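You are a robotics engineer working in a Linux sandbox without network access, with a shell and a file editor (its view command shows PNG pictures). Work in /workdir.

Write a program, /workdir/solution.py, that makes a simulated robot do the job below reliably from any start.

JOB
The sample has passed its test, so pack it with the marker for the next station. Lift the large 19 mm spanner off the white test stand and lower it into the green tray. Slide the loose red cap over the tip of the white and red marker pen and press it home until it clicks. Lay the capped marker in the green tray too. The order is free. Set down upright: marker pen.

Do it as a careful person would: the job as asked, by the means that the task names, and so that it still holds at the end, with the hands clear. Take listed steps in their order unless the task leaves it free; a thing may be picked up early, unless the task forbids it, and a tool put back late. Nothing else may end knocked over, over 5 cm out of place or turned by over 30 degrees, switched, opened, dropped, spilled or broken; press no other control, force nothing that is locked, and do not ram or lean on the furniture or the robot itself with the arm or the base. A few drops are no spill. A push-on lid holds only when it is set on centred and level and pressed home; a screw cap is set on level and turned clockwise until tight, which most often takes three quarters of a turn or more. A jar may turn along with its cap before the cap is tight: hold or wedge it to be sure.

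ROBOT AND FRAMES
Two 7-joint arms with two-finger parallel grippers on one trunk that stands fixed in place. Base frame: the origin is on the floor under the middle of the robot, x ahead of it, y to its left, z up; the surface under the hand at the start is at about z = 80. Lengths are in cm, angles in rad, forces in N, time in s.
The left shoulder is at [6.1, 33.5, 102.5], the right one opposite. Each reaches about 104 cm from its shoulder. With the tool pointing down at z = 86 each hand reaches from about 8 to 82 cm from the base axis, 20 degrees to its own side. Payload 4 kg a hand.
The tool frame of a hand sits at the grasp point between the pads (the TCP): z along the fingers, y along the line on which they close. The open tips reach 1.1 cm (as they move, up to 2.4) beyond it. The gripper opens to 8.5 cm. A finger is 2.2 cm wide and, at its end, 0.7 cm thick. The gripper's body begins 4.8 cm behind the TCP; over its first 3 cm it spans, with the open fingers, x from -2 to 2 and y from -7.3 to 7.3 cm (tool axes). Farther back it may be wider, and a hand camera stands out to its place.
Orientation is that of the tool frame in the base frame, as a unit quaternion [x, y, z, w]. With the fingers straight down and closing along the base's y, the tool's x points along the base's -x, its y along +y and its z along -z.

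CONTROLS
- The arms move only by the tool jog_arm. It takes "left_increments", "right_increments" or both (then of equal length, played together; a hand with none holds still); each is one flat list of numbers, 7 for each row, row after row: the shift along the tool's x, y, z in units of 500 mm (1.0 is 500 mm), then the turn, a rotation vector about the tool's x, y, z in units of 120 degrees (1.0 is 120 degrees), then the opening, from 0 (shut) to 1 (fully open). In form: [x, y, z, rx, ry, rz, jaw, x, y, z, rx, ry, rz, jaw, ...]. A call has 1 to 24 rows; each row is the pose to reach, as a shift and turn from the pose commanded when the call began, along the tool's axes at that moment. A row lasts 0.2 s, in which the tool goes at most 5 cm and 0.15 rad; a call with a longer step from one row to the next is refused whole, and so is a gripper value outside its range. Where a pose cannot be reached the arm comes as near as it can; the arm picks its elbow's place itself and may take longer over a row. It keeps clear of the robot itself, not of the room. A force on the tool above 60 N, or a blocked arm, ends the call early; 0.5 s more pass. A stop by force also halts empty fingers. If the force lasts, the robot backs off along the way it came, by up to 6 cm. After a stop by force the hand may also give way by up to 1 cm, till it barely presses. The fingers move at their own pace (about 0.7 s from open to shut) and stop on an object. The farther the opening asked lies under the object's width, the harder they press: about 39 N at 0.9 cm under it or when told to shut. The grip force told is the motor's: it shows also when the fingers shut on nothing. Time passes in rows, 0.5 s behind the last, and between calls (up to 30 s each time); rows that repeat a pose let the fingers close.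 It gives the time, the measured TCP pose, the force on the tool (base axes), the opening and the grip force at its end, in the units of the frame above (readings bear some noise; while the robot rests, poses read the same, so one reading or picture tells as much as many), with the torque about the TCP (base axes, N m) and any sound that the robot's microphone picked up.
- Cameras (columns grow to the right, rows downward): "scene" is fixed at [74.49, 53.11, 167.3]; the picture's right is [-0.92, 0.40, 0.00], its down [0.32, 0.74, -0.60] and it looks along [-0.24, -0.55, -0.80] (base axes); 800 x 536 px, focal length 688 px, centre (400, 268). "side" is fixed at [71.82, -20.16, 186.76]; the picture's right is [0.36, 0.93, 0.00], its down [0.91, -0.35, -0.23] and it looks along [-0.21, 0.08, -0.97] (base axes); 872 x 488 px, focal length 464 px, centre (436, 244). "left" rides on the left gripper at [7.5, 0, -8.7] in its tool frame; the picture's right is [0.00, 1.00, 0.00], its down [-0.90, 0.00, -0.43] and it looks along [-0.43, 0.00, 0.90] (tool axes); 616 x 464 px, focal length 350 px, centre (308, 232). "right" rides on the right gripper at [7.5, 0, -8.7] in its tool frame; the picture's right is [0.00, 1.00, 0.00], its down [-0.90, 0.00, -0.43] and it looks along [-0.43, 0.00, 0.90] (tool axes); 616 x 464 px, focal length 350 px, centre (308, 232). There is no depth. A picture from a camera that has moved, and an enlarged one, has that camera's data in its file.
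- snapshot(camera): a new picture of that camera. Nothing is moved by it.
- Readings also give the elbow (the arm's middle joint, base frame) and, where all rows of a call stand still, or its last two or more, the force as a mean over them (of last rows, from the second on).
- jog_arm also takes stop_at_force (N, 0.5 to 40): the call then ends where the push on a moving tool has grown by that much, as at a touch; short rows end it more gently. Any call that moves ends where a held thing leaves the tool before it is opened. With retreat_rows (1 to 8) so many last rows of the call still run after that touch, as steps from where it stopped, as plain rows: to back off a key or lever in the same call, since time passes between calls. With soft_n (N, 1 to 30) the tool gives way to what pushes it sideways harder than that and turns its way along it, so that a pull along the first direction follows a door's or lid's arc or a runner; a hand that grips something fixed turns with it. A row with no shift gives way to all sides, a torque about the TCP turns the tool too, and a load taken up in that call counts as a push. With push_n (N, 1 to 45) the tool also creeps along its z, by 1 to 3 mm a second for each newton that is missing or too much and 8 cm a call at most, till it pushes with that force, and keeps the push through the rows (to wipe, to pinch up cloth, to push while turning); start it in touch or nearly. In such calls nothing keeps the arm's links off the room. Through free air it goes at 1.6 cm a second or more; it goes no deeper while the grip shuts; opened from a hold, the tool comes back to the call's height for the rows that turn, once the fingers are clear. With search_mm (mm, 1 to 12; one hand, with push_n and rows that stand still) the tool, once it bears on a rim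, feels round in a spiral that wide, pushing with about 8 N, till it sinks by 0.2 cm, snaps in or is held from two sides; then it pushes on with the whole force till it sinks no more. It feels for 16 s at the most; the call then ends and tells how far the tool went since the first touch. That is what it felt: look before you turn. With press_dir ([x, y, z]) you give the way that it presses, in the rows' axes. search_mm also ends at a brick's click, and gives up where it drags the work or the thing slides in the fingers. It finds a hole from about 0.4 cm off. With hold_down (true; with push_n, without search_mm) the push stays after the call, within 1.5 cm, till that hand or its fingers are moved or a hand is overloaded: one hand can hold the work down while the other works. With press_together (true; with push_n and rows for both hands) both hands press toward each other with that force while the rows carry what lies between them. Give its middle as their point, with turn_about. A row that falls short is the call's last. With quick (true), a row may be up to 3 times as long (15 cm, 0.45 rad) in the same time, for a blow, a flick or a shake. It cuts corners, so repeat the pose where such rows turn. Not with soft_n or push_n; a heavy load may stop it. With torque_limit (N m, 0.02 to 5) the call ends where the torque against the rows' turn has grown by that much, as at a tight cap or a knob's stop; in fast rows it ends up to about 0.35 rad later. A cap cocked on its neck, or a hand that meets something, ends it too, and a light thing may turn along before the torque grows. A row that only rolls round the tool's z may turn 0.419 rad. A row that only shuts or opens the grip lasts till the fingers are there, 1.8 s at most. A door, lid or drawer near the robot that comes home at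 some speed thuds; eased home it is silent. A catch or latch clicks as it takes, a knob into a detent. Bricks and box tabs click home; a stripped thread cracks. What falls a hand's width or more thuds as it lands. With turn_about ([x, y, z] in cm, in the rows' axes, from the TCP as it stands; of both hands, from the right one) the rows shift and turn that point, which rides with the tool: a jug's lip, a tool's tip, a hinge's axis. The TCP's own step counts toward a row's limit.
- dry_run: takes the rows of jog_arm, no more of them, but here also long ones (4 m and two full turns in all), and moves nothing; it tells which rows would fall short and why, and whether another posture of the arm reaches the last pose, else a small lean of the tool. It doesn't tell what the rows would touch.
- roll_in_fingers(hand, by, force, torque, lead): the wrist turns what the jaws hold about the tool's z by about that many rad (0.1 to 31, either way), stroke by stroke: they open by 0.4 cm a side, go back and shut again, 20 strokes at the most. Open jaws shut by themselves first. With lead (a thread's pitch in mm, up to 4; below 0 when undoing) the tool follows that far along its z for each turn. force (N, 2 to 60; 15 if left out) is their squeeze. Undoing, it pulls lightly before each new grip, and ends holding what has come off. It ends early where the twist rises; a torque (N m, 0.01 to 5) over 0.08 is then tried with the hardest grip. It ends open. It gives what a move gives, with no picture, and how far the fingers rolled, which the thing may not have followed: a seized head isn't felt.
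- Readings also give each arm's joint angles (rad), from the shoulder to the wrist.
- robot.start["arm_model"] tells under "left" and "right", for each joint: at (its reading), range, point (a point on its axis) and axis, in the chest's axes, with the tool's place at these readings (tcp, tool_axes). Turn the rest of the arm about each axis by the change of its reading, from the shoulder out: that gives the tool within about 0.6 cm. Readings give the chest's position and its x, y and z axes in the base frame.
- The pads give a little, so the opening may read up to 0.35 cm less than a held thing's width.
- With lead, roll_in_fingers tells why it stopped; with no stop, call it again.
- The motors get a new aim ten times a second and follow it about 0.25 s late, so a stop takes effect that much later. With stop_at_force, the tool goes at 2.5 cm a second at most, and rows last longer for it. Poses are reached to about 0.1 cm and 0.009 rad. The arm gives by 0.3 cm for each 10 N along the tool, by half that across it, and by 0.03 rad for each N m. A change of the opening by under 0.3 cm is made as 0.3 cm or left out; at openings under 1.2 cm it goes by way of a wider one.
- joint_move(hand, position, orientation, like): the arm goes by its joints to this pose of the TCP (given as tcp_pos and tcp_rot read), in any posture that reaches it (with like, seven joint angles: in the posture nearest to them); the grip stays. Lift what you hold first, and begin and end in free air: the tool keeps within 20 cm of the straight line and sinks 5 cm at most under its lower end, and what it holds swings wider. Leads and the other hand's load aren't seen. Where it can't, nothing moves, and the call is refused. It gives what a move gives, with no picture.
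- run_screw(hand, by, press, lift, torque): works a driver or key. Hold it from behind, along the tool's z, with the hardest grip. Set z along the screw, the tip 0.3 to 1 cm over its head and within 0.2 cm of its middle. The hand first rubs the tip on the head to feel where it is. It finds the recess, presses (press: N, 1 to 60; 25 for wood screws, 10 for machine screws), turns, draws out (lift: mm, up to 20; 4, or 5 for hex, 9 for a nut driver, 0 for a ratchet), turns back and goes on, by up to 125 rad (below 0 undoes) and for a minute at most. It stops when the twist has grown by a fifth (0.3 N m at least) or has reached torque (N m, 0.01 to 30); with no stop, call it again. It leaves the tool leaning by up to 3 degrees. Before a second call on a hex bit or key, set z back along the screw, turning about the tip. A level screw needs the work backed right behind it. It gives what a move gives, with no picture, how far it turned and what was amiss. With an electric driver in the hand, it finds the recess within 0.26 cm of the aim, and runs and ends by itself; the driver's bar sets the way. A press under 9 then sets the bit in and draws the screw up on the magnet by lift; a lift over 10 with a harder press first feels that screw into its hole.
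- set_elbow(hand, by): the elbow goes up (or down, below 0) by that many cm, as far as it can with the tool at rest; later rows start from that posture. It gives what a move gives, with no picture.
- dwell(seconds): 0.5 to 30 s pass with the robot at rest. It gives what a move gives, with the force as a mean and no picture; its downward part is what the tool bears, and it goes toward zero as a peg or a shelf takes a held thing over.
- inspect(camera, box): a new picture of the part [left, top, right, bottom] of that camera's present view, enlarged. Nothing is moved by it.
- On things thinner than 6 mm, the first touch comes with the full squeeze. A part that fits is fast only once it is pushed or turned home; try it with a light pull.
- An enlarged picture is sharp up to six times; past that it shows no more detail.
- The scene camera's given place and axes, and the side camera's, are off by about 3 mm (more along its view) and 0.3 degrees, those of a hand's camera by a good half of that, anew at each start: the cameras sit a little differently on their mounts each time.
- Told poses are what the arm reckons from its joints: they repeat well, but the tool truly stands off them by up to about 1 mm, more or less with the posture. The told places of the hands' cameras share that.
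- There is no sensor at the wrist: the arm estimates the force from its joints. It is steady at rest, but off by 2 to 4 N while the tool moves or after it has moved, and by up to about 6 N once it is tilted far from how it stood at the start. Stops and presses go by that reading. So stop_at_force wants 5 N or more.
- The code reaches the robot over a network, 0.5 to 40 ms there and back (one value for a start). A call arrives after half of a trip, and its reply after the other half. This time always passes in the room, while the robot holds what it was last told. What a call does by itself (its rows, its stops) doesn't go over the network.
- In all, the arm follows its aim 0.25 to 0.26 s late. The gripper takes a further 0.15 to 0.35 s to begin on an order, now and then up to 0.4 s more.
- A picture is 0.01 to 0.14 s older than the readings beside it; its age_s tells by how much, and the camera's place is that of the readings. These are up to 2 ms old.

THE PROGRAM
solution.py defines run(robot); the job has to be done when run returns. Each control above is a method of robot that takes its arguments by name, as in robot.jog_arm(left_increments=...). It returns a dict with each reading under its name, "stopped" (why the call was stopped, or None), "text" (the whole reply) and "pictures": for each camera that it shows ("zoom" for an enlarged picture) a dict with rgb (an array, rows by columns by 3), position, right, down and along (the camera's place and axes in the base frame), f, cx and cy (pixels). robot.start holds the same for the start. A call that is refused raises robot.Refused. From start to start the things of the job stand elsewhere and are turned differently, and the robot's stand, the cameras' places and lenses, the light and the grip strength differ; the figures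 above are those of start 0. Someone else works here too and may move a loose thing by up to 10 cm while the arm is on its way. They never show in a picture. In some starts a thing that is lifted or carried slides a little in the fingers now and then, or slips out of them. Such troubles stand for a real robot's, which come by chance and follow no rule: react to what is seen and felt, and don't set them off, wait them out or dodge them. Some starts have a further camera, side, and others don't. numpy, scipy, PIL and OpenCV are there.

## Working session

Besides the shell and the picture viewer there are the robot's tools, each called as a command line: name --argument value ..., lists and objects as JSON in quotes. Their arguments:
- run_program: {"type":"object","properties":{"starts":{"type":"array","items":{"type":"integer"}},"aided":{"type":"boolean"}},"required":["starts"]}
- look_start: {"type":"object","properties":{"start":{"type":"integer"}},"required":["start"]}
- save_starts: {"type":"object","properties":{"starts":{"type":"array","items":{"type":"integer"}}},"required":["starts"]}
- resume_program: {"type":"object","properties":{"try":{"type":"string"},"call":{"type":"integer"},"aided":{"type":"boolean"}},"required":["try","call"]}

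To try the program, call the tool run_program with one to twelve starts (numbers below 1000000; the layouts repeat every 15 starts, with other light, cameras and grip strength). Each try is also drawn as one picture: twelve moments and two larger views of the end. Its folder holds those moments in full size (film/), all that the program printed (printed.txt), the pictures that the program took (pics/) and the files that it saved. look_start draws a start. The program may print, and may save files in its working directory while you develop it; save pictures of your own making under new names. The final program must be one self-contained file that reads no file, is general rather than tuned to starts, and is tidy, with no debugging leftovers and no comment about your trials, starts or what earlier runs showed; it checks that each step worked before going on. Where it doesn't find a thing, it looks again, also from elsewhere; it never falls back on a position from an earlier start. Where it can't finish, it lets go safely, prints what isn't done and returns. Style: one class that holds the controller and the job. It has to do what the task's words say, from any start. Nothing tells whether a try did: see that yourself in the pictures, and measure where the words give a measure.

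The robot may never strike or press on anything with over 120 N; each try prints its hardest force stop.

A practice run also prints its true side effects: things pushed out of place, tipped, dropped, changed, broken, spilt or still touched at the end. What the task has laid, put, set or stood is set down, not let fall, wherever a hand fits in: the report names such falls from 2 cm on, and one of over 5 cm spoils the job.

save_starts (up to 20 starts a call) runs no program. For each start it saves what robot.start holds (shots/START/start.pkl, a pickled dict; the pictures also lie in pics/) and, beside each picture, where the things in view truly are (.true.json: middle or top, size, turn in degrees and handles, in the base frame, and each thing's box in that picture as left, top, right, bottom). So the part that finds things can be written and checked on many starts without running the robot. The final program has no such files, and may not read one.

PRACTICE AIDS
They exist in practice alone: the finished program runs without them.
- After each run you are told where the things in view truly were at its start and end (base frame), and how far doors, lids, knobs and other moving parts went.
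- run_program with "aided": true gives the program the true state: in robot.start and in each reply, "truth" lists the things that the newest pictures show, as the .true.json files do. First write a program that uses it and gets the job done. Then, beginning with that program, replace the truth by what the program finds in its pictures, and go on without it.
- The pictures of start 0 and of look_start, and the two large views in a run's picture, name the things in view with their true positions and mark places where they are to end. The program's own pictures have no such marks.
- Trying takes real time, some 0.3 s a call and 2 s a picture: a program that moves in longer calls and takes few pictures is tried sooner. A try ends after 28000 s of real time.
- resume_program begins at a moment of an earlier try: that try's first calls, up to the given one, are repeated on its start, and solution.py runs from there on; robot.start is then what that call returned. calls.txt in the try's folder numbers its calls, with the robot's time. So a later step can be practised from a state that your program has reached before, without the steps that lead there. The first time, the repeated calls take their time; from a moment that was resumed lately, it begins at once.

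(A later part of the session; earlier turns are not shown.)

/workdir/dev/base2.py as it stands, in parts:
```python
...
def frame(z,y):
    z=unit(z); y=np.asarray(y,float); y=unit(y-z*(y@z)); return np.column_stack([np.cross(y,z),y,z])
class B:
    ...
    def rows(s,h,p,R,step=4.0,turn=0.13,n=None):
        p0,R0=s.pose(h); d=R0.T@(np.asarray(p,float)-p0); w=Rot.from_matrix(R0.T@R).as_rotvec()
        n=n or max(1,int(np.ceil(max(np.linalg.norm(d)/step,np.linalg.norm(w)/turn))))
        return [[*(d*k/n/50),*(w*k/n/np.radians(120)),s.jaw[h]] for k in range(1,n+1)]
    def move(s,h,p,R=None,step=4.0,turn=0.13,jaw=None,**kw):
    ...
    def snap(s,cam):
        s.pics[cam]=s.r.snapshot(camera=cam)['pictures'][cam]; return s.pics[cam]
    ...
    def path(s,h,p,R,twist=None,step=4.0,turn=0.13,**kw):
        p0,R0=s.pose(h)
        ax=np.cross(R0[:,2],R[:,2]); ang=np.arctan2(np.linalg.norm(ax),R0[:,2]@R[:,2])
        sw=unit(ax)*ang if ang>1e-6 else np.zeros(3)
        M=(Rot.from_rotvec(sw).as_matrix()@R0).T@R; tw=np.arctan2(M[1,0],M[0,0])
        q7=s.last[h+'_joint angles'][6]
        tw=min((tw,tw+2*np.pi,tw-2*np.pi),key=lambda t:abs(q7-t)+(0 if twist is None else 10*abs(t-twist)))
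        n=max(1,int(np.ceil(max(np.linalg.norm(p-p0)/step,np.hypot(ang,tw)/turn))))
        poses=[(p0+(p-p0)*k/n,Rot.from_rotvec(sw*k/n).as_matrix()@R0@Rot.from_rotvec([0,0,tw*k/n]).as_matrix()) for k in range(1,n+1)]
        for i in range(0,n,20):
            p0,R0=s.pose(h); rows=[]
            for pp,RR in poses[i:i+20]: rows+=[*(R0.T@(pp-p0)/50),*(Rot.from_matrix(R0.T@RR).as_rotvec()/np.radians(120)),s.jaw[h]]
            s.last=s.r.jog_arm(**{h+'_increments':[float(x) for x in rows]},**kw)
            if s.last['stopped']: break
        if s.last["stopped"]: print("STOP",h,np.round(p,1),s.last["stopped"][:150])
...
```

View /workdir/dev/m.png

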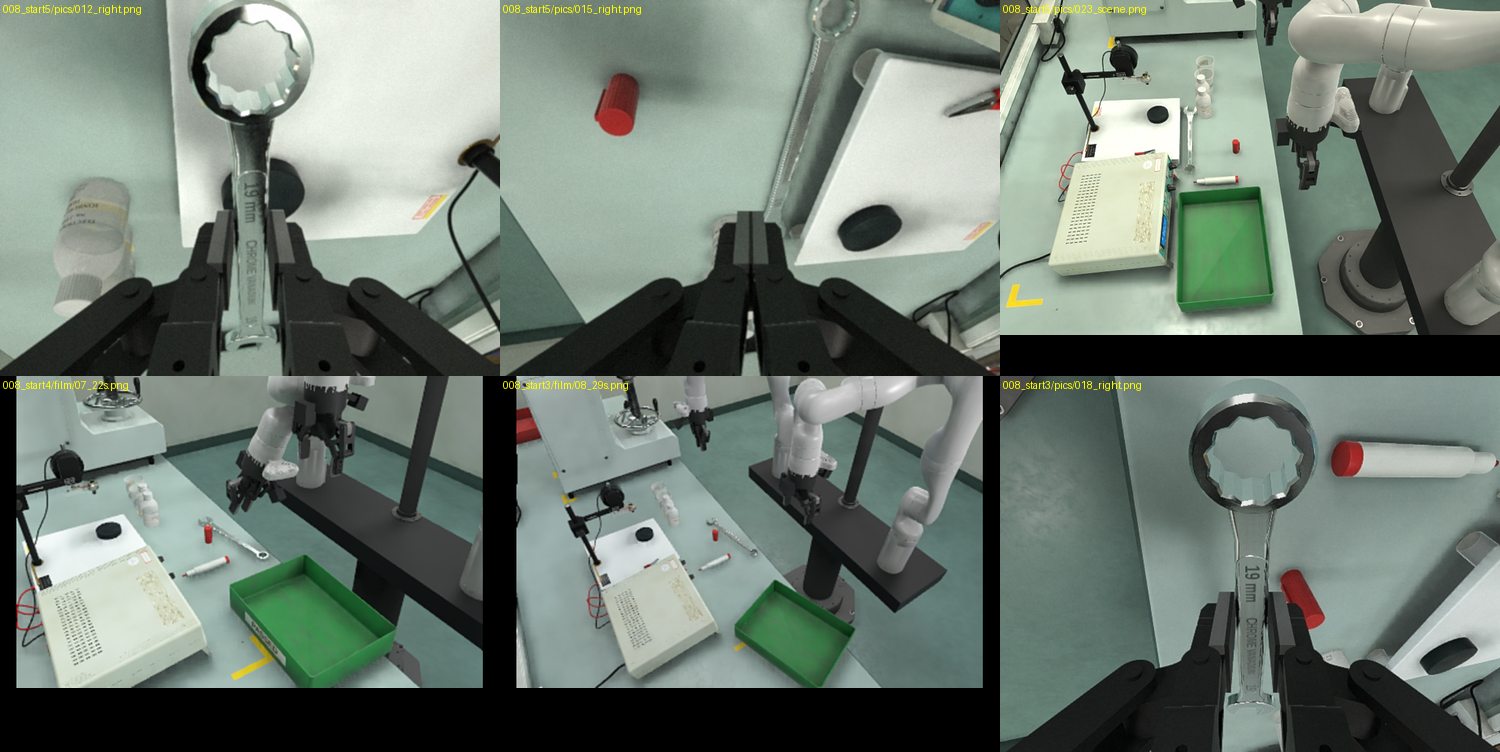

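```bash
cd /workdir; sed -i 's/key=lambda t:abs(q7-t)/key=lambda t:abs(q7+(t if h=="left" else -t))/' dev/base.py dev/base2.py; cat dev/base2.py > solution.py; cat >> solution.py <<'E'
A=np.array
def run(robot):
    b=B(robot); D=A([0,0,-1.])
    def X(tag):
        L=b.last; print(tag,L['right_tcp_pos'],L['right_joint angles'],L['right_elbow'],L['stopped'],[l for l in L['text'].split('\n') if not l.startswith(('left','right_','chest','time_s','right joints'))])
    def far(t): return frame([np.sin(t),0,-np.cos(t)],[0,-1,0])
    b.path('left',A([42,25,112.]),far(.3)); b.path('right',A([45,-32,112.]),far(.3))
    b.snap('right'); b.snap('left')
    b.path('right',A([58,-18,112.]),far(.35)); b.snap('right')
    b.path('right',A([45,-32,112.]),far(.3))
    b.path('left',A([57,8,112.]),far(.35)); b.snap('left')
    b.path('left',A([56,40,112.]),far(.35)); b.snap('left'); b.snap('scene')
    if abs(robot.start['left_tcp_pos'][0]-44.64)<.02:
        b.path('right',A([60,-30,125.]),far(0)); X('high')
        b.last=robot.jog_arm(right_increments=[0,0,.08,0,0,0,1]); X('down 4')
        b.path('right',A([45,-20,105.]),far(0)); X('back')
        b.path('left',A([45,10,105.]),far(0))
        p=A([45,5,105.]); print(robot.dry_run(right_increments=[x for r in b.rows('right',p,far(0),n=3) for x in r])['text'])
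        b.move('right',p,far(0)); X('near')
        b.last=robot.jog_arm(right_increments=[0,0.08,0,0,0,0,1]); X('away 4')
        print(robot.dry_run(right_increments=[0,.3,0,0,0,0,1, 0,.3,0,0,0,1,1, 0,.3,0,0,0,2,1, 1,.3,0,0,0,2,1])['text'])
E
```

```text
(no output)
```

run_program --starts '[0,1,4,7,11,13]'

```text
start 0: the program ran to its end; ended at 33 s after 22 calls; force stops 0; side effects: none; picture: runs/009_start0/film.png
truly, at the start (base frame, cm): spanner middle [78.2, -27.9, 85.6], turned -82.0 degrees; pass tray top [56.3, 21.8, 80.4], turned 8.0 degrees; marker pen middle [61.9, -6.9, 80.9], turned -90.0 degrees; bottle cap middle [65.2, -33.0, 88.8], turned -123.0 degrees; bottle cap middle [64.7, -38.0, 88.8], turned -98.0 degrees; marker cap middle [55.9, -17.0, 82.2], turned -90.0 degrees; nickel electrolyte bottle middle [65.2, -33.0, 84.7], turned -123.0 degrees; chrome electrolyte bottle middle [64.7, -38.0, 84.7], turned -98.0 degrees; pass tray middle [56.3, 21.8, 83.0], turned 8.0 degrees; water beaker middle [64.0, -43.4, 83.1], turned -138.0 degrees; test cell middle [81.3, -30.4, 97.1], slid to -0.2 (shut -0.2, open 0.4); balance knob middle [72.4, -8.3, 86.5], turned to 0.0 degrees (shut -120.0, open 120.0); stop key middle [73.7, 5.0, 87.9], slid to -0.0 (shut 0.0, open 0.2); waste beaker middle [63.5, -49.6, 83.1], turned -140.0 degrees; rubber pad middle [77.5, -28.8, 84.5], turned -90.0 degrees; list key middle [73.5, 1.3, 87.9], slid to -0.0 (shut 0.0, open 0.2)
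truly, at the end (base frame, cm): spanner middle [78.2, -27.9, 85.6], turned -82.0 degrees; pass tray top [56.3, 21.8, 80.4], turned 8.0 degrees; marker pen middle [61.9, -6.9, 80.9], turned -90.0 degrees; marker cap middle [55.9, -17.0, 82.2], turned -90.0 degrees; pass tray middle [56.3, 21.8, 83.0], turned 8.0 degrees; balance knob middle [72.4, -8.3, 86.5], turned to 0.0 degrees (shut -120.0, open 120.0); end point knob middle [72.5, -1.9, 86.3], turned to 0.0 degrees (shut -60.0, open 60.0); right tilt foot middle [72.7, -9.3, 81.9], turned to -0.0 degrees (shut 0.0, open 95.0); left tilt foot middle [73.4, 15.5, 81.9], turned to -0.0 degrees (shut 0.0, open 95.0); bottle cap middle [65.2, -33.0, 88.8], turned -123.0 degrees; nickel electrolyte bottle middle [65.2, -33.0, 84.7], turned -123.0 degrees; bottle cap middle [64.7, -38.0, 88.8], turned -98.0 degrees; crocodile clip middle [79.9, -14.6, 84.2], turned -158.0 degrees; clip lever middle [80.9, -15.3, 84.2], turned to -0.0 degrees (shut 0.0, open 26.0); chrome electrolyte bottle middle [64.7, -38.0, 84.7], turned -98.0 degrees
truly, parts that move: test cell slides from -2 (shut) to 4 (open) mm: -2 at the start, -2 to -2 on the way, -2 at the end; balance knob turns from -120 (shut) to 120 (open) degrees: 0 at the start, 0 to 0 on the way, 0 at the end; stop key slides from 0 (shut) to 2 (open) mm: -0 at the start, -0 to -0 on the way, -0 at the end; list key slides from 0 (shut) to 2 (open) mm: -0 at the start, -0 to -0 on the way, -0 at the end; reset button slides from 0 (shut) to 2 (open) mm: -0 at the start, -0 to -0 on the way, -0 at the end; right tilt foot turns from 0 (shut) to 95 (open) degrees: -0 at the start, -0 to -0 on the way, -0 at the end; test head slides from 0 (shut) to 100 (open) mm: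 90 at the start, 90 to 90 on the way, 90 at the end; left tilt foot turns from 0 (shut) to 95 (open) degrees: -0 at the start, -0 to -0 on the way, -0 at the end
high [57.39, -30.45, 122.67] [-0.056, 0.586, -0.375, 0.48, 0.246, 2.044, -0.14] [28.98, -34.88, 137.71] None ['right hand out of reach, approached as far as the arm can: row 5 (row 5: joint 6 at its end (1 is at the shoulder); short by 3.5 cm and 0.052 rad)']
down 4 [57.5, -30.39, 118.71] [-0.106, 0.529, -0.387, 0.726, 0.213, 1.861, -0.162] [26.82, -35.8, 138.89] None []
back [44.95, -20.03, 104.98] [-0.017, 0.284, -0.449, 1.543, 0.124, 1.342, -0.44] [17.48, -33.82, 142.9] None []
right hand would fall short: row 3 (row 3: the arm would meet the other arm; short by 5.7 cm and 0.0 rad; no clear posture reaches the last pose from here; it does with the tool turned by [0.262, 0.0, 0.0] rad about the base axes)
near [45.55, -2.36, 104.69] [0.367, 0.51, -0.494, 1.239, 0.223, 1.442, -0.84] [25.19, -26.29, 139.32] None ['right hand out of reach, approached as far as the arm can: row 6 (row 6: the arm would meet the other arm; short by 2.1 cm and 0.0 rad)']
away 4 [45.05, -4.64, 104.89] [0.321, 0.466, -0.492, 1.302, 0.208, 1.421, -0.798] [23.9, -27.68, 140.22] None []
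right hand would fall short: row 3, 4 (row 3: joint 6, 7 at its end (1 is at the shoulder); short by 0.2 cm and 0.349 rad; no clear posture reaches the last pose from here)

start 1: the program ran to its end; ended at 22 s after 14 calls; force stops 0; side effects: none; picture: runs/009_start1/film.png
truly, at the start (base frame, cm): spanner middle [83.2, -17.9, 85.6], turned -82.0 degrees; pass tray top [69.2, 46.3, 80.4], turned -10.0 degrees; marker pen middle [66.9, 3.1, 80.9], turned -90.0 degrees; anvil middle [62.8, -70.0, 112.9], slid to -0.0 (shut -3.0, open 3.5); handwheel middle [62.4, -70.0, 100.9], turned to -0.0 degrees (shut -1350.0, open 1560.0); marker cap middle [60.9, -7.0, 82.2], turned -90.0 degrees; stop key middle [78.7, 15.0, 87.9], slid to -0.0 (shut 0.0, open 0.2); list key middle [78.5, 11.3, 87.9], slid to -0.0 (shut 0.0, open 0.2); save key middle [78.4, 15.0, 85.7], slid to -0.0 (shut 0.0, open 0.2); end point knob middle [77.5, 8.1, 86.3], turned to 0.0 degrees (shut -60.0, open 60.0); start key middle [78.3, 13.1, 85.7], slid to -0.0 (shut 0.0, open 0.2); mode key middle [78.3, 11.3, 85.7], slid to -0.0 (shut 0.0, open 0.2)
truly, at the end (base frame, cm): spanner middle [83.2, -17.9, 85.6], turned -82.0 degrees; pass tray top [69.2, 46.3, 80.4], turned -10.0 degrees; marker pen middle [66.9, 3.1, 80.9], turned -90.0 degrees; bottle cap middle [69.7, -28.0, 88.8], turned -98.0 degrees; pass tray middle [69.2, 46.3, 83.0], turned -10.0 degrees; bottle cap middle [70.2, -23.0, 88.8], turned -123.0 degrees; chrome electrolyte bottle middle [69.7, -28.0, 84.7], turned -98.0 degrees; water beaker middle [69.0, -33.4, 83.1], turned -138.0 degrees; waste beaker middle [68.5, -39.6, 83.1], turned -140.0 degrees; nickel electrolyte bottle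 middle [70.2, -23.0, 84.7], turned -123.0 degrees; left tilt foot middle [78.4, 25.5, 81.9], turned to -0.0 degrees (shut 0.0, open 95.0); stop key middle [78.7, 15.0, 87.9], slid to -0.0 (shut 0.0, open 0.2); marker cap middle [60.9, -7.0, 82.2], turned -90.0 degrees; anvil middle [62.8, -70.0, 112.9], slid to -0.0 (shut -3.0, open 3.5); save key middle [78.4, 15.0, 85.7], slid to -0.0 (shut 0.0, open 0.2); handwheel middle [62.4, -70.0, 100.9], turned to -0.0 degrees (shut -1350.0, open 1560.0)
truly, parts that move: anvil slides from -30 (shut) to 35 (open) mm: -0 at the start, -0 to -0 on the way, -0 at the end; handwheel turns from -1350 (shut) to 1560 (open) degrees: -0 at the start, -0 to -0 on the way, -0 at the end; stop key slides from 0 (shut) to 2 (open) mm: -0 at the start, -0 to -0 on the way, -0 at the end; list key slides from 0 (shut) to 2 (open) mm: -0 at the start, -0 to -0 on the way, -0 at the end; save key slides from 0 (shut) to 2 (open) mm: -0 at the start, -0 to -0 on the way, -0 at the end; end point knob turns from -60 (shut) to 60 (open) degrees: 0 at the start, 0 to 0 on the way, 0 at the end; start key slides from 0 (shut) to 2 (open) mm: -0 at the start, -0 to -0 on the way, -0 at the end; mode key slides from 0 (shut) to 2 (open) mm: -0 at the start, -0 to -0 on the way, -0 at the end

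start 4: the program ran to its end; ended at 21 s after 14 calls; force stops 0; side effects: none; picture: runs/009_start4/film.png
truly, at the start (base frame, cm): spanner middle [78.2, -22.9, 85.6], turned -82.0 degrees; pass tray top [53.2, 24.9, 80.4], turned 90.0 degrees; marker pen middle [61.9, -1.9, 80.9], turned -90.0 degrees; bottle cap middle [64.7, -33.0, 88.8], turned -98.0 degrees; bottle cap middle [65.2, -28.0, 88.8], turned -123.0 degrees; chrome electrolyte bottle middle [64.7, -33.0, 84.7], turned -98.0 degrees; nickel electrolyte bottle middle [65.2, -28.0, 84.7], turned -123.0 degrees; water beaker middle [64.0, -38.4, 83.1], turned -138.0 degrees; marker cap middle [55.9, -12.0, 82.2], turned -90.0 degrees; waste beaker middle [63.5, -44.6, 83.1], turned -140.0 degrees; pass tray middle [53.2, 24.9, 83.0], turned 90.0 degrees; test cell middle [81.3, -25.4, 97.1], slid to -0.2 (shut -0.2, open 0.4); rubber pad middle [77.5, -23.8, 84.5], turned -90.0 degrees; stop key middle [73.7, 10.0, 87.9], slid to -0.0 (shut 0.0, open 0.2); test head middle [87.0, -23.7, 101.9], slid to 9.0 (shut 0.0, open 10.0); list key middle [73.5, 6.3, 87.9], slid to -0.0 (shut 0.0, open 0.2)
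truly, at the end (base frame, cm): spanner middle [78.2, -22.9, 85.6], turned -82.0 degrees; pass tray top [53.2, 24.9, 80.4], turned 90.0 degrees; marker pen middle [61.9, -1.9, 80.9], turned -90.0 degrees; bottle cap middle [64.7, -33.0, 88.8], turned -98.0 degrees; bottle cap middle [65.2, -28.0, 88.8], turned -123.0 degrees; pass tray middle [53.2, 24.9, 83.0], turned 90.0 degrees; chrome electrolyte bottle middle [64.7, -33.0, 84.7], turned -98.0 degrees; nickel electrolyte bottle middle [65.2, -28.0, 84.7], turned -123.0 degrees; water beaker middle [64.0, -38.4, 83.1], turned -138.0 degrees; waste beaker middle [63.5, -44.6, 83.1], turned -140.0 degrees; marker cap middle [55.9, -12.0, 82.2], turned -90.0 degrees; test cell middle [81.3, -25.4, 97.1], slid to -0.2 (shut -0.2, open 0.4); left tilt foot middle [73.4, 20.5, 81.9], turned to -0.0 degrees (shut 0.0, open 95.0); pipette plunger middle [76.0, 60.8, 81.5], slid to -0.0 (shut 0.0, open 1.5); stop key middle [73.7, 10.0, 87.9], slid to -0.0 (shut 0.0, open 0.2); rubber pad middle [77.5, -23.8, 84.5], turned -90.0 degrees
truly, parts that move: test cell slides from -2 (shut) to 4 (open) mm: -2 at the start, -2 to -2 on the way, -2 at the end; stop key slides from 0 (shut) to 2 (open) mm: -0 at the start, -0 to -0 on the way, -0 at the end; test head slides from 0 (shut) to 100 (open) mm: 90 at the start, 90 to 90 on the way, 90 at the end; list key slides from 0 (shut) to 2 (open) mm: -0 at the start, -0 to -0 on the way, -0 at the end; balance knob turns from -120 (shut) to 120 (open) degrees: 0 at the start, 0 to 0 on the way, 0 at the end; right tilt foot turns from 0 (shut) to 95 (open) degrees: -0 at the start, -0 to -0 on the way, -0 at the end; save key slides from 0 (shut) to 2 (open) mm: -0 at the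 start, -0 to -0 on the way, -0 at the end; left tilt foot turns from 0 (shut) to 95 (open) degrees: -0 at the start, -0 to -0 on the way, -0 at the end

start 7: the program ran to its end; ended at 21 s after 14 calls; force stops 0; side effects: none; picture: runs/009_start7/film.png
truly, at the start (base frame, cm): spanner middle [73.2, -22.9, 85.6], turned -82.0 degrees; pass tray top [62.6, 37.1, 80.4], turned -17.0 degrees; marker pen middle [56.9, -1.9, 80.9], turned -90.0 degrees; bottle cap middle [60.2, -28.0, 88.8], turned -123.0 degrees; bottle cap middle [59.7, -33.0, 88.8], turned -98.0 degrees; nickel electrolyte bottle middle [60.2, -28.0, 84.7], turned -123.0 degrees; chrome electrolyte bottle middle [59.7, -33.0, 84.7], turned -98.0 degrees; marker cap middle [50.9, -12.0, 82.2], turned -90.0 degrees; water beaker middle [59.0, -38.4, 83.1], turned -138.0 degrees; test cell middle [76.3, -25.4, 97.1], slid to -0.2 (shut -0.2, open 0.4); waste beaker middle [58.5, -44.6, 83.1], turned -140.0 degrees; rubber pad middle [72.5, -23.8, 84.5], turned -90.0 degrees; stop key middle [68.7, 10.0, 87.9], slid to -0.0 (shut 0.0, open 0.2); test head middle [82.0, -23.7, 101.9], slid to 9.0 (shut 0.0, open 10.0); balance knob middle [67.4, -3.3, 86.5], turned to 0.0 degrees (shut -120.0, open 120.0); list key middle [68.5, 6.3, 87.9], slid to -0.0 (shut 0.0, open 0.2)
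truly, at the end (base frame, cm): spanner middle [73.2, -22.9, 85.6], turned -82.0 degrees; pass tray top [62.6, 37.1, 80.4], turned -17.0 degrees; marker pen middle [56.9, -1.9, 80.9], turned -90.0 degrees; bottle cap middle [59.7, -33.0, 88.8], turned -98.0 degrees; bottle cap middle [60.2, -28.0, 88.8], turned -123.0 degrees; pass tray middle [62.6, 37.1, 83.0], turned -17.0 degrees; chrome electrolyte bottle middle [59.7, -33.0, 84.7], turned -98.0 degrees; nickel electrolyte bottle middle [60.2, -28.0, 84.7], turned -123.0 degrees; water beaker middle [59.0, -38.4, 83.1], turned -138.0 degrees; waste beaker middle [58.5, -44.6, 83.1], turned -140.0 degrees; test cell middle [76.3, -25.4, 97.1], slid to -0.2 (shut -0.2, open 0.4); marker cap middle [50.9, -12.0, 82.2], turned -90.0 degrees; left tilt foot middle [68.4, 20.5, 81.9], turned to -0.0 degrees (shut 0.0, open 95.0); test head middle [82.0, -23.7, 101.9], slid to 9.0 (shut 0.0, open 10.0); rubber pad middle [72.5, -23.8, 84.5], turned -90.0 degrees; pipette plunger middle [71.0, 60.8, 81.5], slid to -0.0 (shut 0.0, open 1.5)
truly, parts that move: test cell slides from -2 (shut) to 4 (open) mm: -2 at the start, -2 to -2 on the way, -2 at the end; stop key slides from 0 (shut) to 2 (open) mm: -0 at the start, -0 to -0 on the way, -0 at the end; test head slides from 0 (shut) to 100 (open) mm: 90 at the start, 90 to 90 on the way, 90 at the end; balance knob turns from -120 (shut) to 120 (open) degrees: 0 at the start, 0 to 0 on the way, 0 at the end; list key slides from 0 (shut) to 2 (open) mm: -0 at the start, -0 to -0 on the way, -0 at the end; reset button slides from 0 (shut) to 2 (open) mm: -0 at the start, -0 to -0 on the way, -0 at the end; right tilt foot turns from 0 (shut) to 95 (open) degrees: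 -0 at the start, -0 to -0 on the way, -0 at the end; save key slides from 0 (shut) to 2 (open) mm: -0 at the start, -0 to -0 on the way, -0 at the end

start 11: the program ran to its end; ended at 21 s after 14 calls; force stops 0; side effects: none; picture: runs/009_start11/film.png
truly, at the start (base frame, cm): spanner middle [73.2, -22.9, 85.6], turned -82.0 degrees; pass tray top [50.9, 14.7, 80.4], turned -177.0 degrees; marker pen middle [56.9, -1.9, 80.9], turned -90.0 degrees; bottle cap middle [60.2, -28.0, 88.8], turned -123.0 degrees; pass tray middle [50.9, 14.7, 83.0], turned -177.0 degrees; bottle cap middle [59.7, -33.0, 88.8], turned -98.0 degrees; stop key middle [68.7, 10.0, 87.9], slid to -0.0 (shut 0.0, open 0.2); list key middle [68.5, 6.3, 87.9], slid to -0.0 (shut 0.0, open 0.2); marker cap middle [50.9, -12.0, 82.2], turned -90.0 degrees; end point knob middle [67.5, 3.1, 86.3], turned to 0.0 degrees (shut -60.0, open 60.0); save key middle [68.4, 10.0, 85.7], slid to -0.0 (shut 0.0, open 0.2); start key middle [68.3, 8.1, 85.7], slid to -0.0 (shut 0.0, open 0.2); nickel electrolyte bottle middle [60.2, -28.0, 84.7], turned -123.0 degrees; mode key middle [68.3, 6.3, 85.7], slid to -0.0 (shut 0.0, open 0.2); chrome electrolyte bottle middle [59.7, -33.0, 84.7], turned -98.0 degrees; balance knob middle [67.4, -3.3, 86.5], turned to 0.0 degrees (shut -120.0, open 120.0)
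truly, at the end (base frame, cm): spanner middle [73.2, -22.9, 85.6], turned -82.0 degrees; pass tray top [50.9, 14.7, 80.4], turned -177.0 degrees; marker pen middle [56.9, -1.9, 80.9], turned -90.0 degrees; bottle cap middle [59.7, -33.0, 88.8], turned -98.0 degrees; bottle cap middle [60.2, -28.0, 88.8], turned -123.0 degrees; chrome electrolyte bottle middle [59.7, -33.0, 84.7], turned -98.0 degrees; nickel electrolyte bottle middle [60.2, -28.0, 84.7], turned -123.0 degrees; water beaker middle [59.0, -38.4, 83.1], turned -138.0 degrees; waste beaker middle [58.5, -44.6, 83.1], turned -140.0 degrees; test cell middle [76.3, -25.4, 97.1], slid to -0.2 (shut -0.2, open 0.4); marker cap middle [50.9, -12.0, 82.2], turned -90.0 degrees; left tilt foot middle [68.4, 20.5, 81.9], turned to -0.0 degrees (shut 0.0, open 95.0); test head middle [82.0, -23.7, 101.9], slid to 9.0 (shut 0.0, open 10.0); pipette plunger middle [71.0, 60.8, 81.5], slid to -0.0 (shut 0.0, open 1.5); rubber pad middle [72.5, -23.8, 84.5], turned -90.0 degrees; pass tray middle [50.9, 14.7, 83.0], turned -177.0 degrees
truly, parts that move: stop key slides from 0 (shut) to 2 (open) mm: -0 at the start, -0 to -0 on the way, -0 at the end; list key slides from 0 (shut) to 2 (open) mm: -0 at the start, -0 to -0 on the way, -0 at the end; end point knob turns from -60 (shut) to 60 (open) degrees: 0 at the start, 0 to 0 on the way, 0 at the end; save key slides from 0 (shut) to 2 (open) mm: -0 at the start, -0 to -0 on the way, -0 at the end; start key slides from 0 (shut) to 2 (open) mm: -0 at the start, -0 to -0 on the way, -0 at the end; mode key slides from 0 (shut) to 2 (open) mm: -0 at the start, -0 to -0 on the way, -0 at the end; balance knob turns from -120 (shut) to 120 (open) degrees: 0 at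 the start, 0 to 0 on the way, 0 at the end; left tilt foot turns from 0 (shut) to 95 (open) degrees: -0 at the start, -0 to -0 on the way, -0 at the end

start 13: the program ran to its end; ended at 21 s after 14 calls; force stops 0; side effects: none; picture: runs/009_start13/film.png
truly, at the start (base frame, cm): spanner middle [83.2, -27.9, 85.6], turned -82.0 degrees; pass tray top [71.0, 32.5, 80.4], turned 160.0 degrees; marker pen middle [66.9, -6.9, 80.9], turned -90.0 degrees; pass tray middle [71.0, 32.5, 83.0], turned 160.0 degrees; marker cap middle [60.9, -17.0, 82.2], turned -90.0 degrees; left tilt foot middle [78.4, 15.5, 81.9], turned to -0.0 degrees (shut 0.0, open 95.0); stop key middle [78.7, 5.0, 87.9], slid to -0.0 (shut 0.0, open 0.2); bottle cap middle [70.2, -33.0, 88.8], turned -123.0 degrees; save key middle [78.4, 5.0, 85.7], slid to -0.0 (shut 0.0, open 0.2); start key middle [78.3, 3.1, 85.7], slid to -0.0 (shut 0.0, open 0.2); bottle cap middle [69.7, -38.0, 88.8], turned -98.0 degrees; list key middle [78.5, 1.3, 87.9], slid to -0.0 (shut 0.0, open 0.2); end point knob middle [77.5, -1.9, 86.3], turned to 0.0 degrees (shut -60.0, open 60.0); nickel electrolyte bottle middle [70.2, -33.0, 84.7], turned -123.0 degrees; chrome electrolyte bottle middle [69.7, -38.0, 84.7], turned -98.0 degrees; water beaker middle [69.0, -43.4, 83.1], turned -138.0 degrees
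truly, at the end (base frame, cm): spanner middle [83.2, -27.9, 85.6], turned -82.0 degrees; pass tray top [71.0, 32.5, 80.4], turned 160.0 degrees; marker pen middle [66.9, -6.9, 80.9], turned -90.0 degrees; bottle cap middle [70.2, -33.0, 88.8], turned -123.0 degrees; bottle cap middle [69.7, -38.0, 88.8], turned -98.0 degrees; pass tray middle [71.0, 32.5, 83.0], turned 160.0 degrees; marker cap middle [60.9, -17.0, 82.2], turned -90.0 degrees; nickel electrolyte bottle middle [70.2, -33.0, 84.7], turned -123.0 degrees; chrome electrolyte bottle middle [69.7, -38.0, 84.7], turned -98.0 degrees; water beaker middle [69.0, -43.4, 83.1], turned -138.0 degrees; waste beaker middle [68.5, -49.6, 83.1], turned -140.0 degrees; pipette plunger middle [81.0, 55.8, 81.5], slid to -0.0 (shut 0.0, open 1.5); test cell middle [86.3, -30.4, 97.1], slid to -0.2 (shut -0.2, open 0.4); left tilt foot middle [78.4, 15.5, 81.9], turned to -0.0 degrees (shut 0.0, open 95.0)
truly, parts that move: left tilt foot turns from 0 (shut) to 95 (open) degrees: -0 at the start, -0 to -0 on the way, -0 at the end; stop key slides from 0 (shut) to 2 (open) mm: -0 at the start, -0 to -0 on the way, -0 at the end; save key slides from 0 (shut) to 2 (open) mm: -0 at the start, -0 to -0 on the way, -0 at the end; start key slides from 0 (shut) to 2 (open) mm: -0 at the start, -0 to -0 on the way, -0 at the end; list key slides from 0 (shut) to 2 (open) mm: -0 at the start, -0 to -0 on the way, -0 at the end; end point knob turns from -60 (shut) to 60 (open) degrees: 0 at the start, 0 to 0 on the way, 0 at the end; test cell slides from -2 (shut) to 4 (open) mm: -2 at the start, -2 to -2 on the way, -2 at the end; balance knob turns from -120 (shut) to 120 (open) degrees: 0 at the start, 0 to 0 on the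 way, 0 at the end
```

```bash
cd /workdir
cat > dev/pics.py <<'E'
import json,glob,numpy as np,cv2,os
def load(f):
    j=json.load(open(f[:-4]+'.json')); p={k:(np.array(v) if isinstance(v,list) else v) for k,v in j.items()}
    p['rgb']=cv2.imread(f)[:,:,::-1].copy(); p['file']=f; p['name']=os.path.basename(f)[4:-4]; return p
def run(d): return [load(f) for f in sorted(glob.glob(f'/workdir/runs/{d}/pics/*.png'))]
def grid(ims,cols,w,out='/workdir/dev/m.png'):
    ims=[cv2.resize(i if i.ndim==3 else np.dstack([i]*3),(w,int(i.shape[0]*w/i.shape[1])),interpolation=cv2.INTER_AREA) for i in ims]
    h=max(i.shape[0] for i in ims); W=np.zeros((h*((len(ims)+cols-1)//cols),w*cols,3),np.uint8)
    for k,i in enumerate(ims): W[(k//cols)*h:(k//cols)*h+i.shape[0],(k%cols)*w:(k%cols+1)*w]=i
    cv2.imwrite(out,W[:,:,::-1])
E
cd dev; python3 - <<'E'
from pics import *
out=[]
for s,ix in ((1,(6,7)),(7,(6,8)),(11,(4,9)),(13,(6,7))):
    P=run(f'009_start{s}')
    for i in ix:
        p=P[i]; im=cv2.GaussianBlur(p['rgb'].astype(np.float32),(0,0),1.5)+4; L=np.log(im)
        a=L[...,1]-L[...,0]; b=L[...,1]-L[...,2]
        a-=np.median(a[:250]); b-=np.median(b[:250])
        out+=[p['rgb'],np.clip(np.dstack([128-a*900,128+0*a,128-b*900]),0,255).astype(np.uint8)]
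grid(out,4,380)
E
```

```text
(no output)
```

View /workdir/dev/m.png

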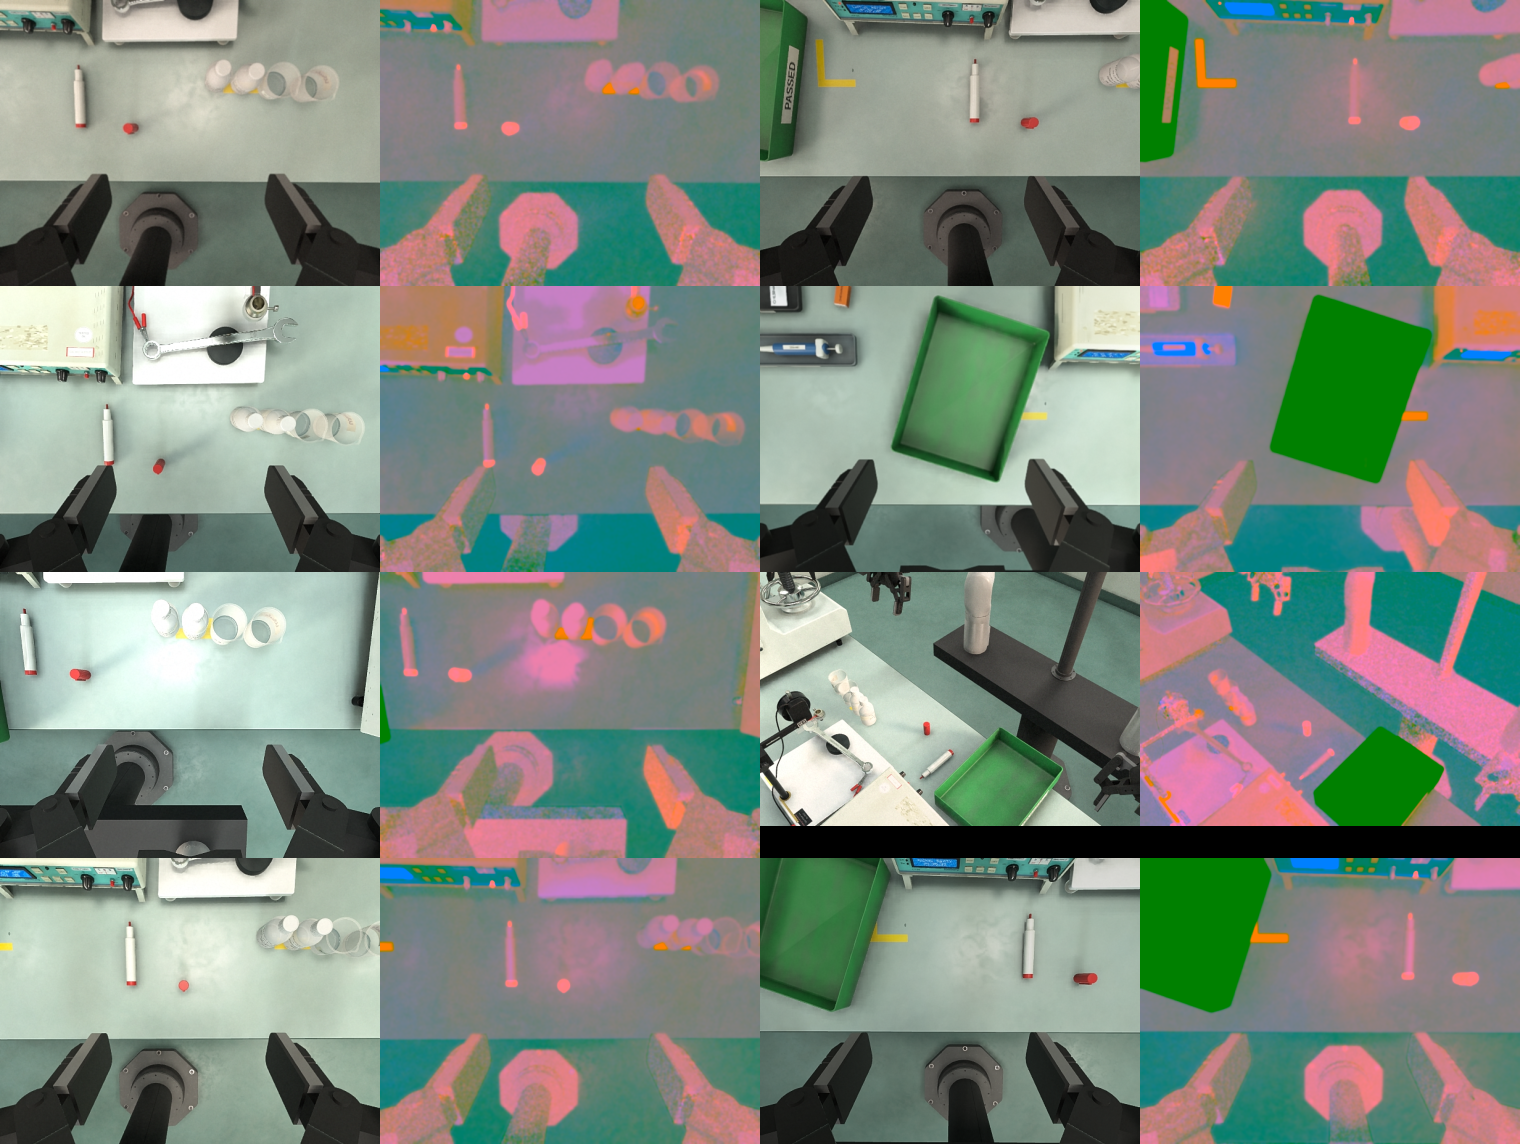

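```bash
cd /workdir/dev; cat >> pics.py <<'E'
def proj(p,P):
    d=np.asarray(P,float)-p['position']; z=d@p['along']
    return np.stack([p['cx']+p['f']*(d@p['right'])/z,p['cy']+p['f']*(d@p['down'])/z],-1)
def rect(p,o,a,b,ra,rb,k):
    A,B=np.meshgrid(np.arange(ra[0],ra[1],1/k),np.arange(rb[0],rb[1],1/k))
    uv=proj(p,o+A[...,None]*a+B[...,None]*b).astype(np.float32)-.5
    im=cv2.remap(p['rgb'],uv[...,0],uv[...,1],cv2.INTER_CUBIC)
    for x in range(int(np.ceil(ra[0])),int(ra[1])+1):
        for y in range(int(np.ceil(rb[0])),int(rb[1])+1):
            cv2.circle(im,(int((x-ra[0])*k),int((y-rb[0])*k)),2 if x%5 or y%5 else 4,(255,0,0),-1)
    return im
E
python3 - <<'E'
from pics import *
y=np.radians(-82); u=np.array([np.cos(y),np.sin(y),0]); n=np.array([-u[1],u[0],0])
o=np.array([78.2,-27.9,85.8])
a=rect(load('../runs/003_start0/pics/002_zoom.png'),o,u,n,(-14,14),(-3,3),52)
b=rect(load('../runs/003_start0/pics/001_zoom.png'),o,u,n,(-14,14),(-3,3),52)
c=rect(run('009_start7')[6],o+[-5,5,0],u,n,(-14,14),(-3,3),52)
grid([a,b,c],1,1456)
E
```

```text
(no output)
```

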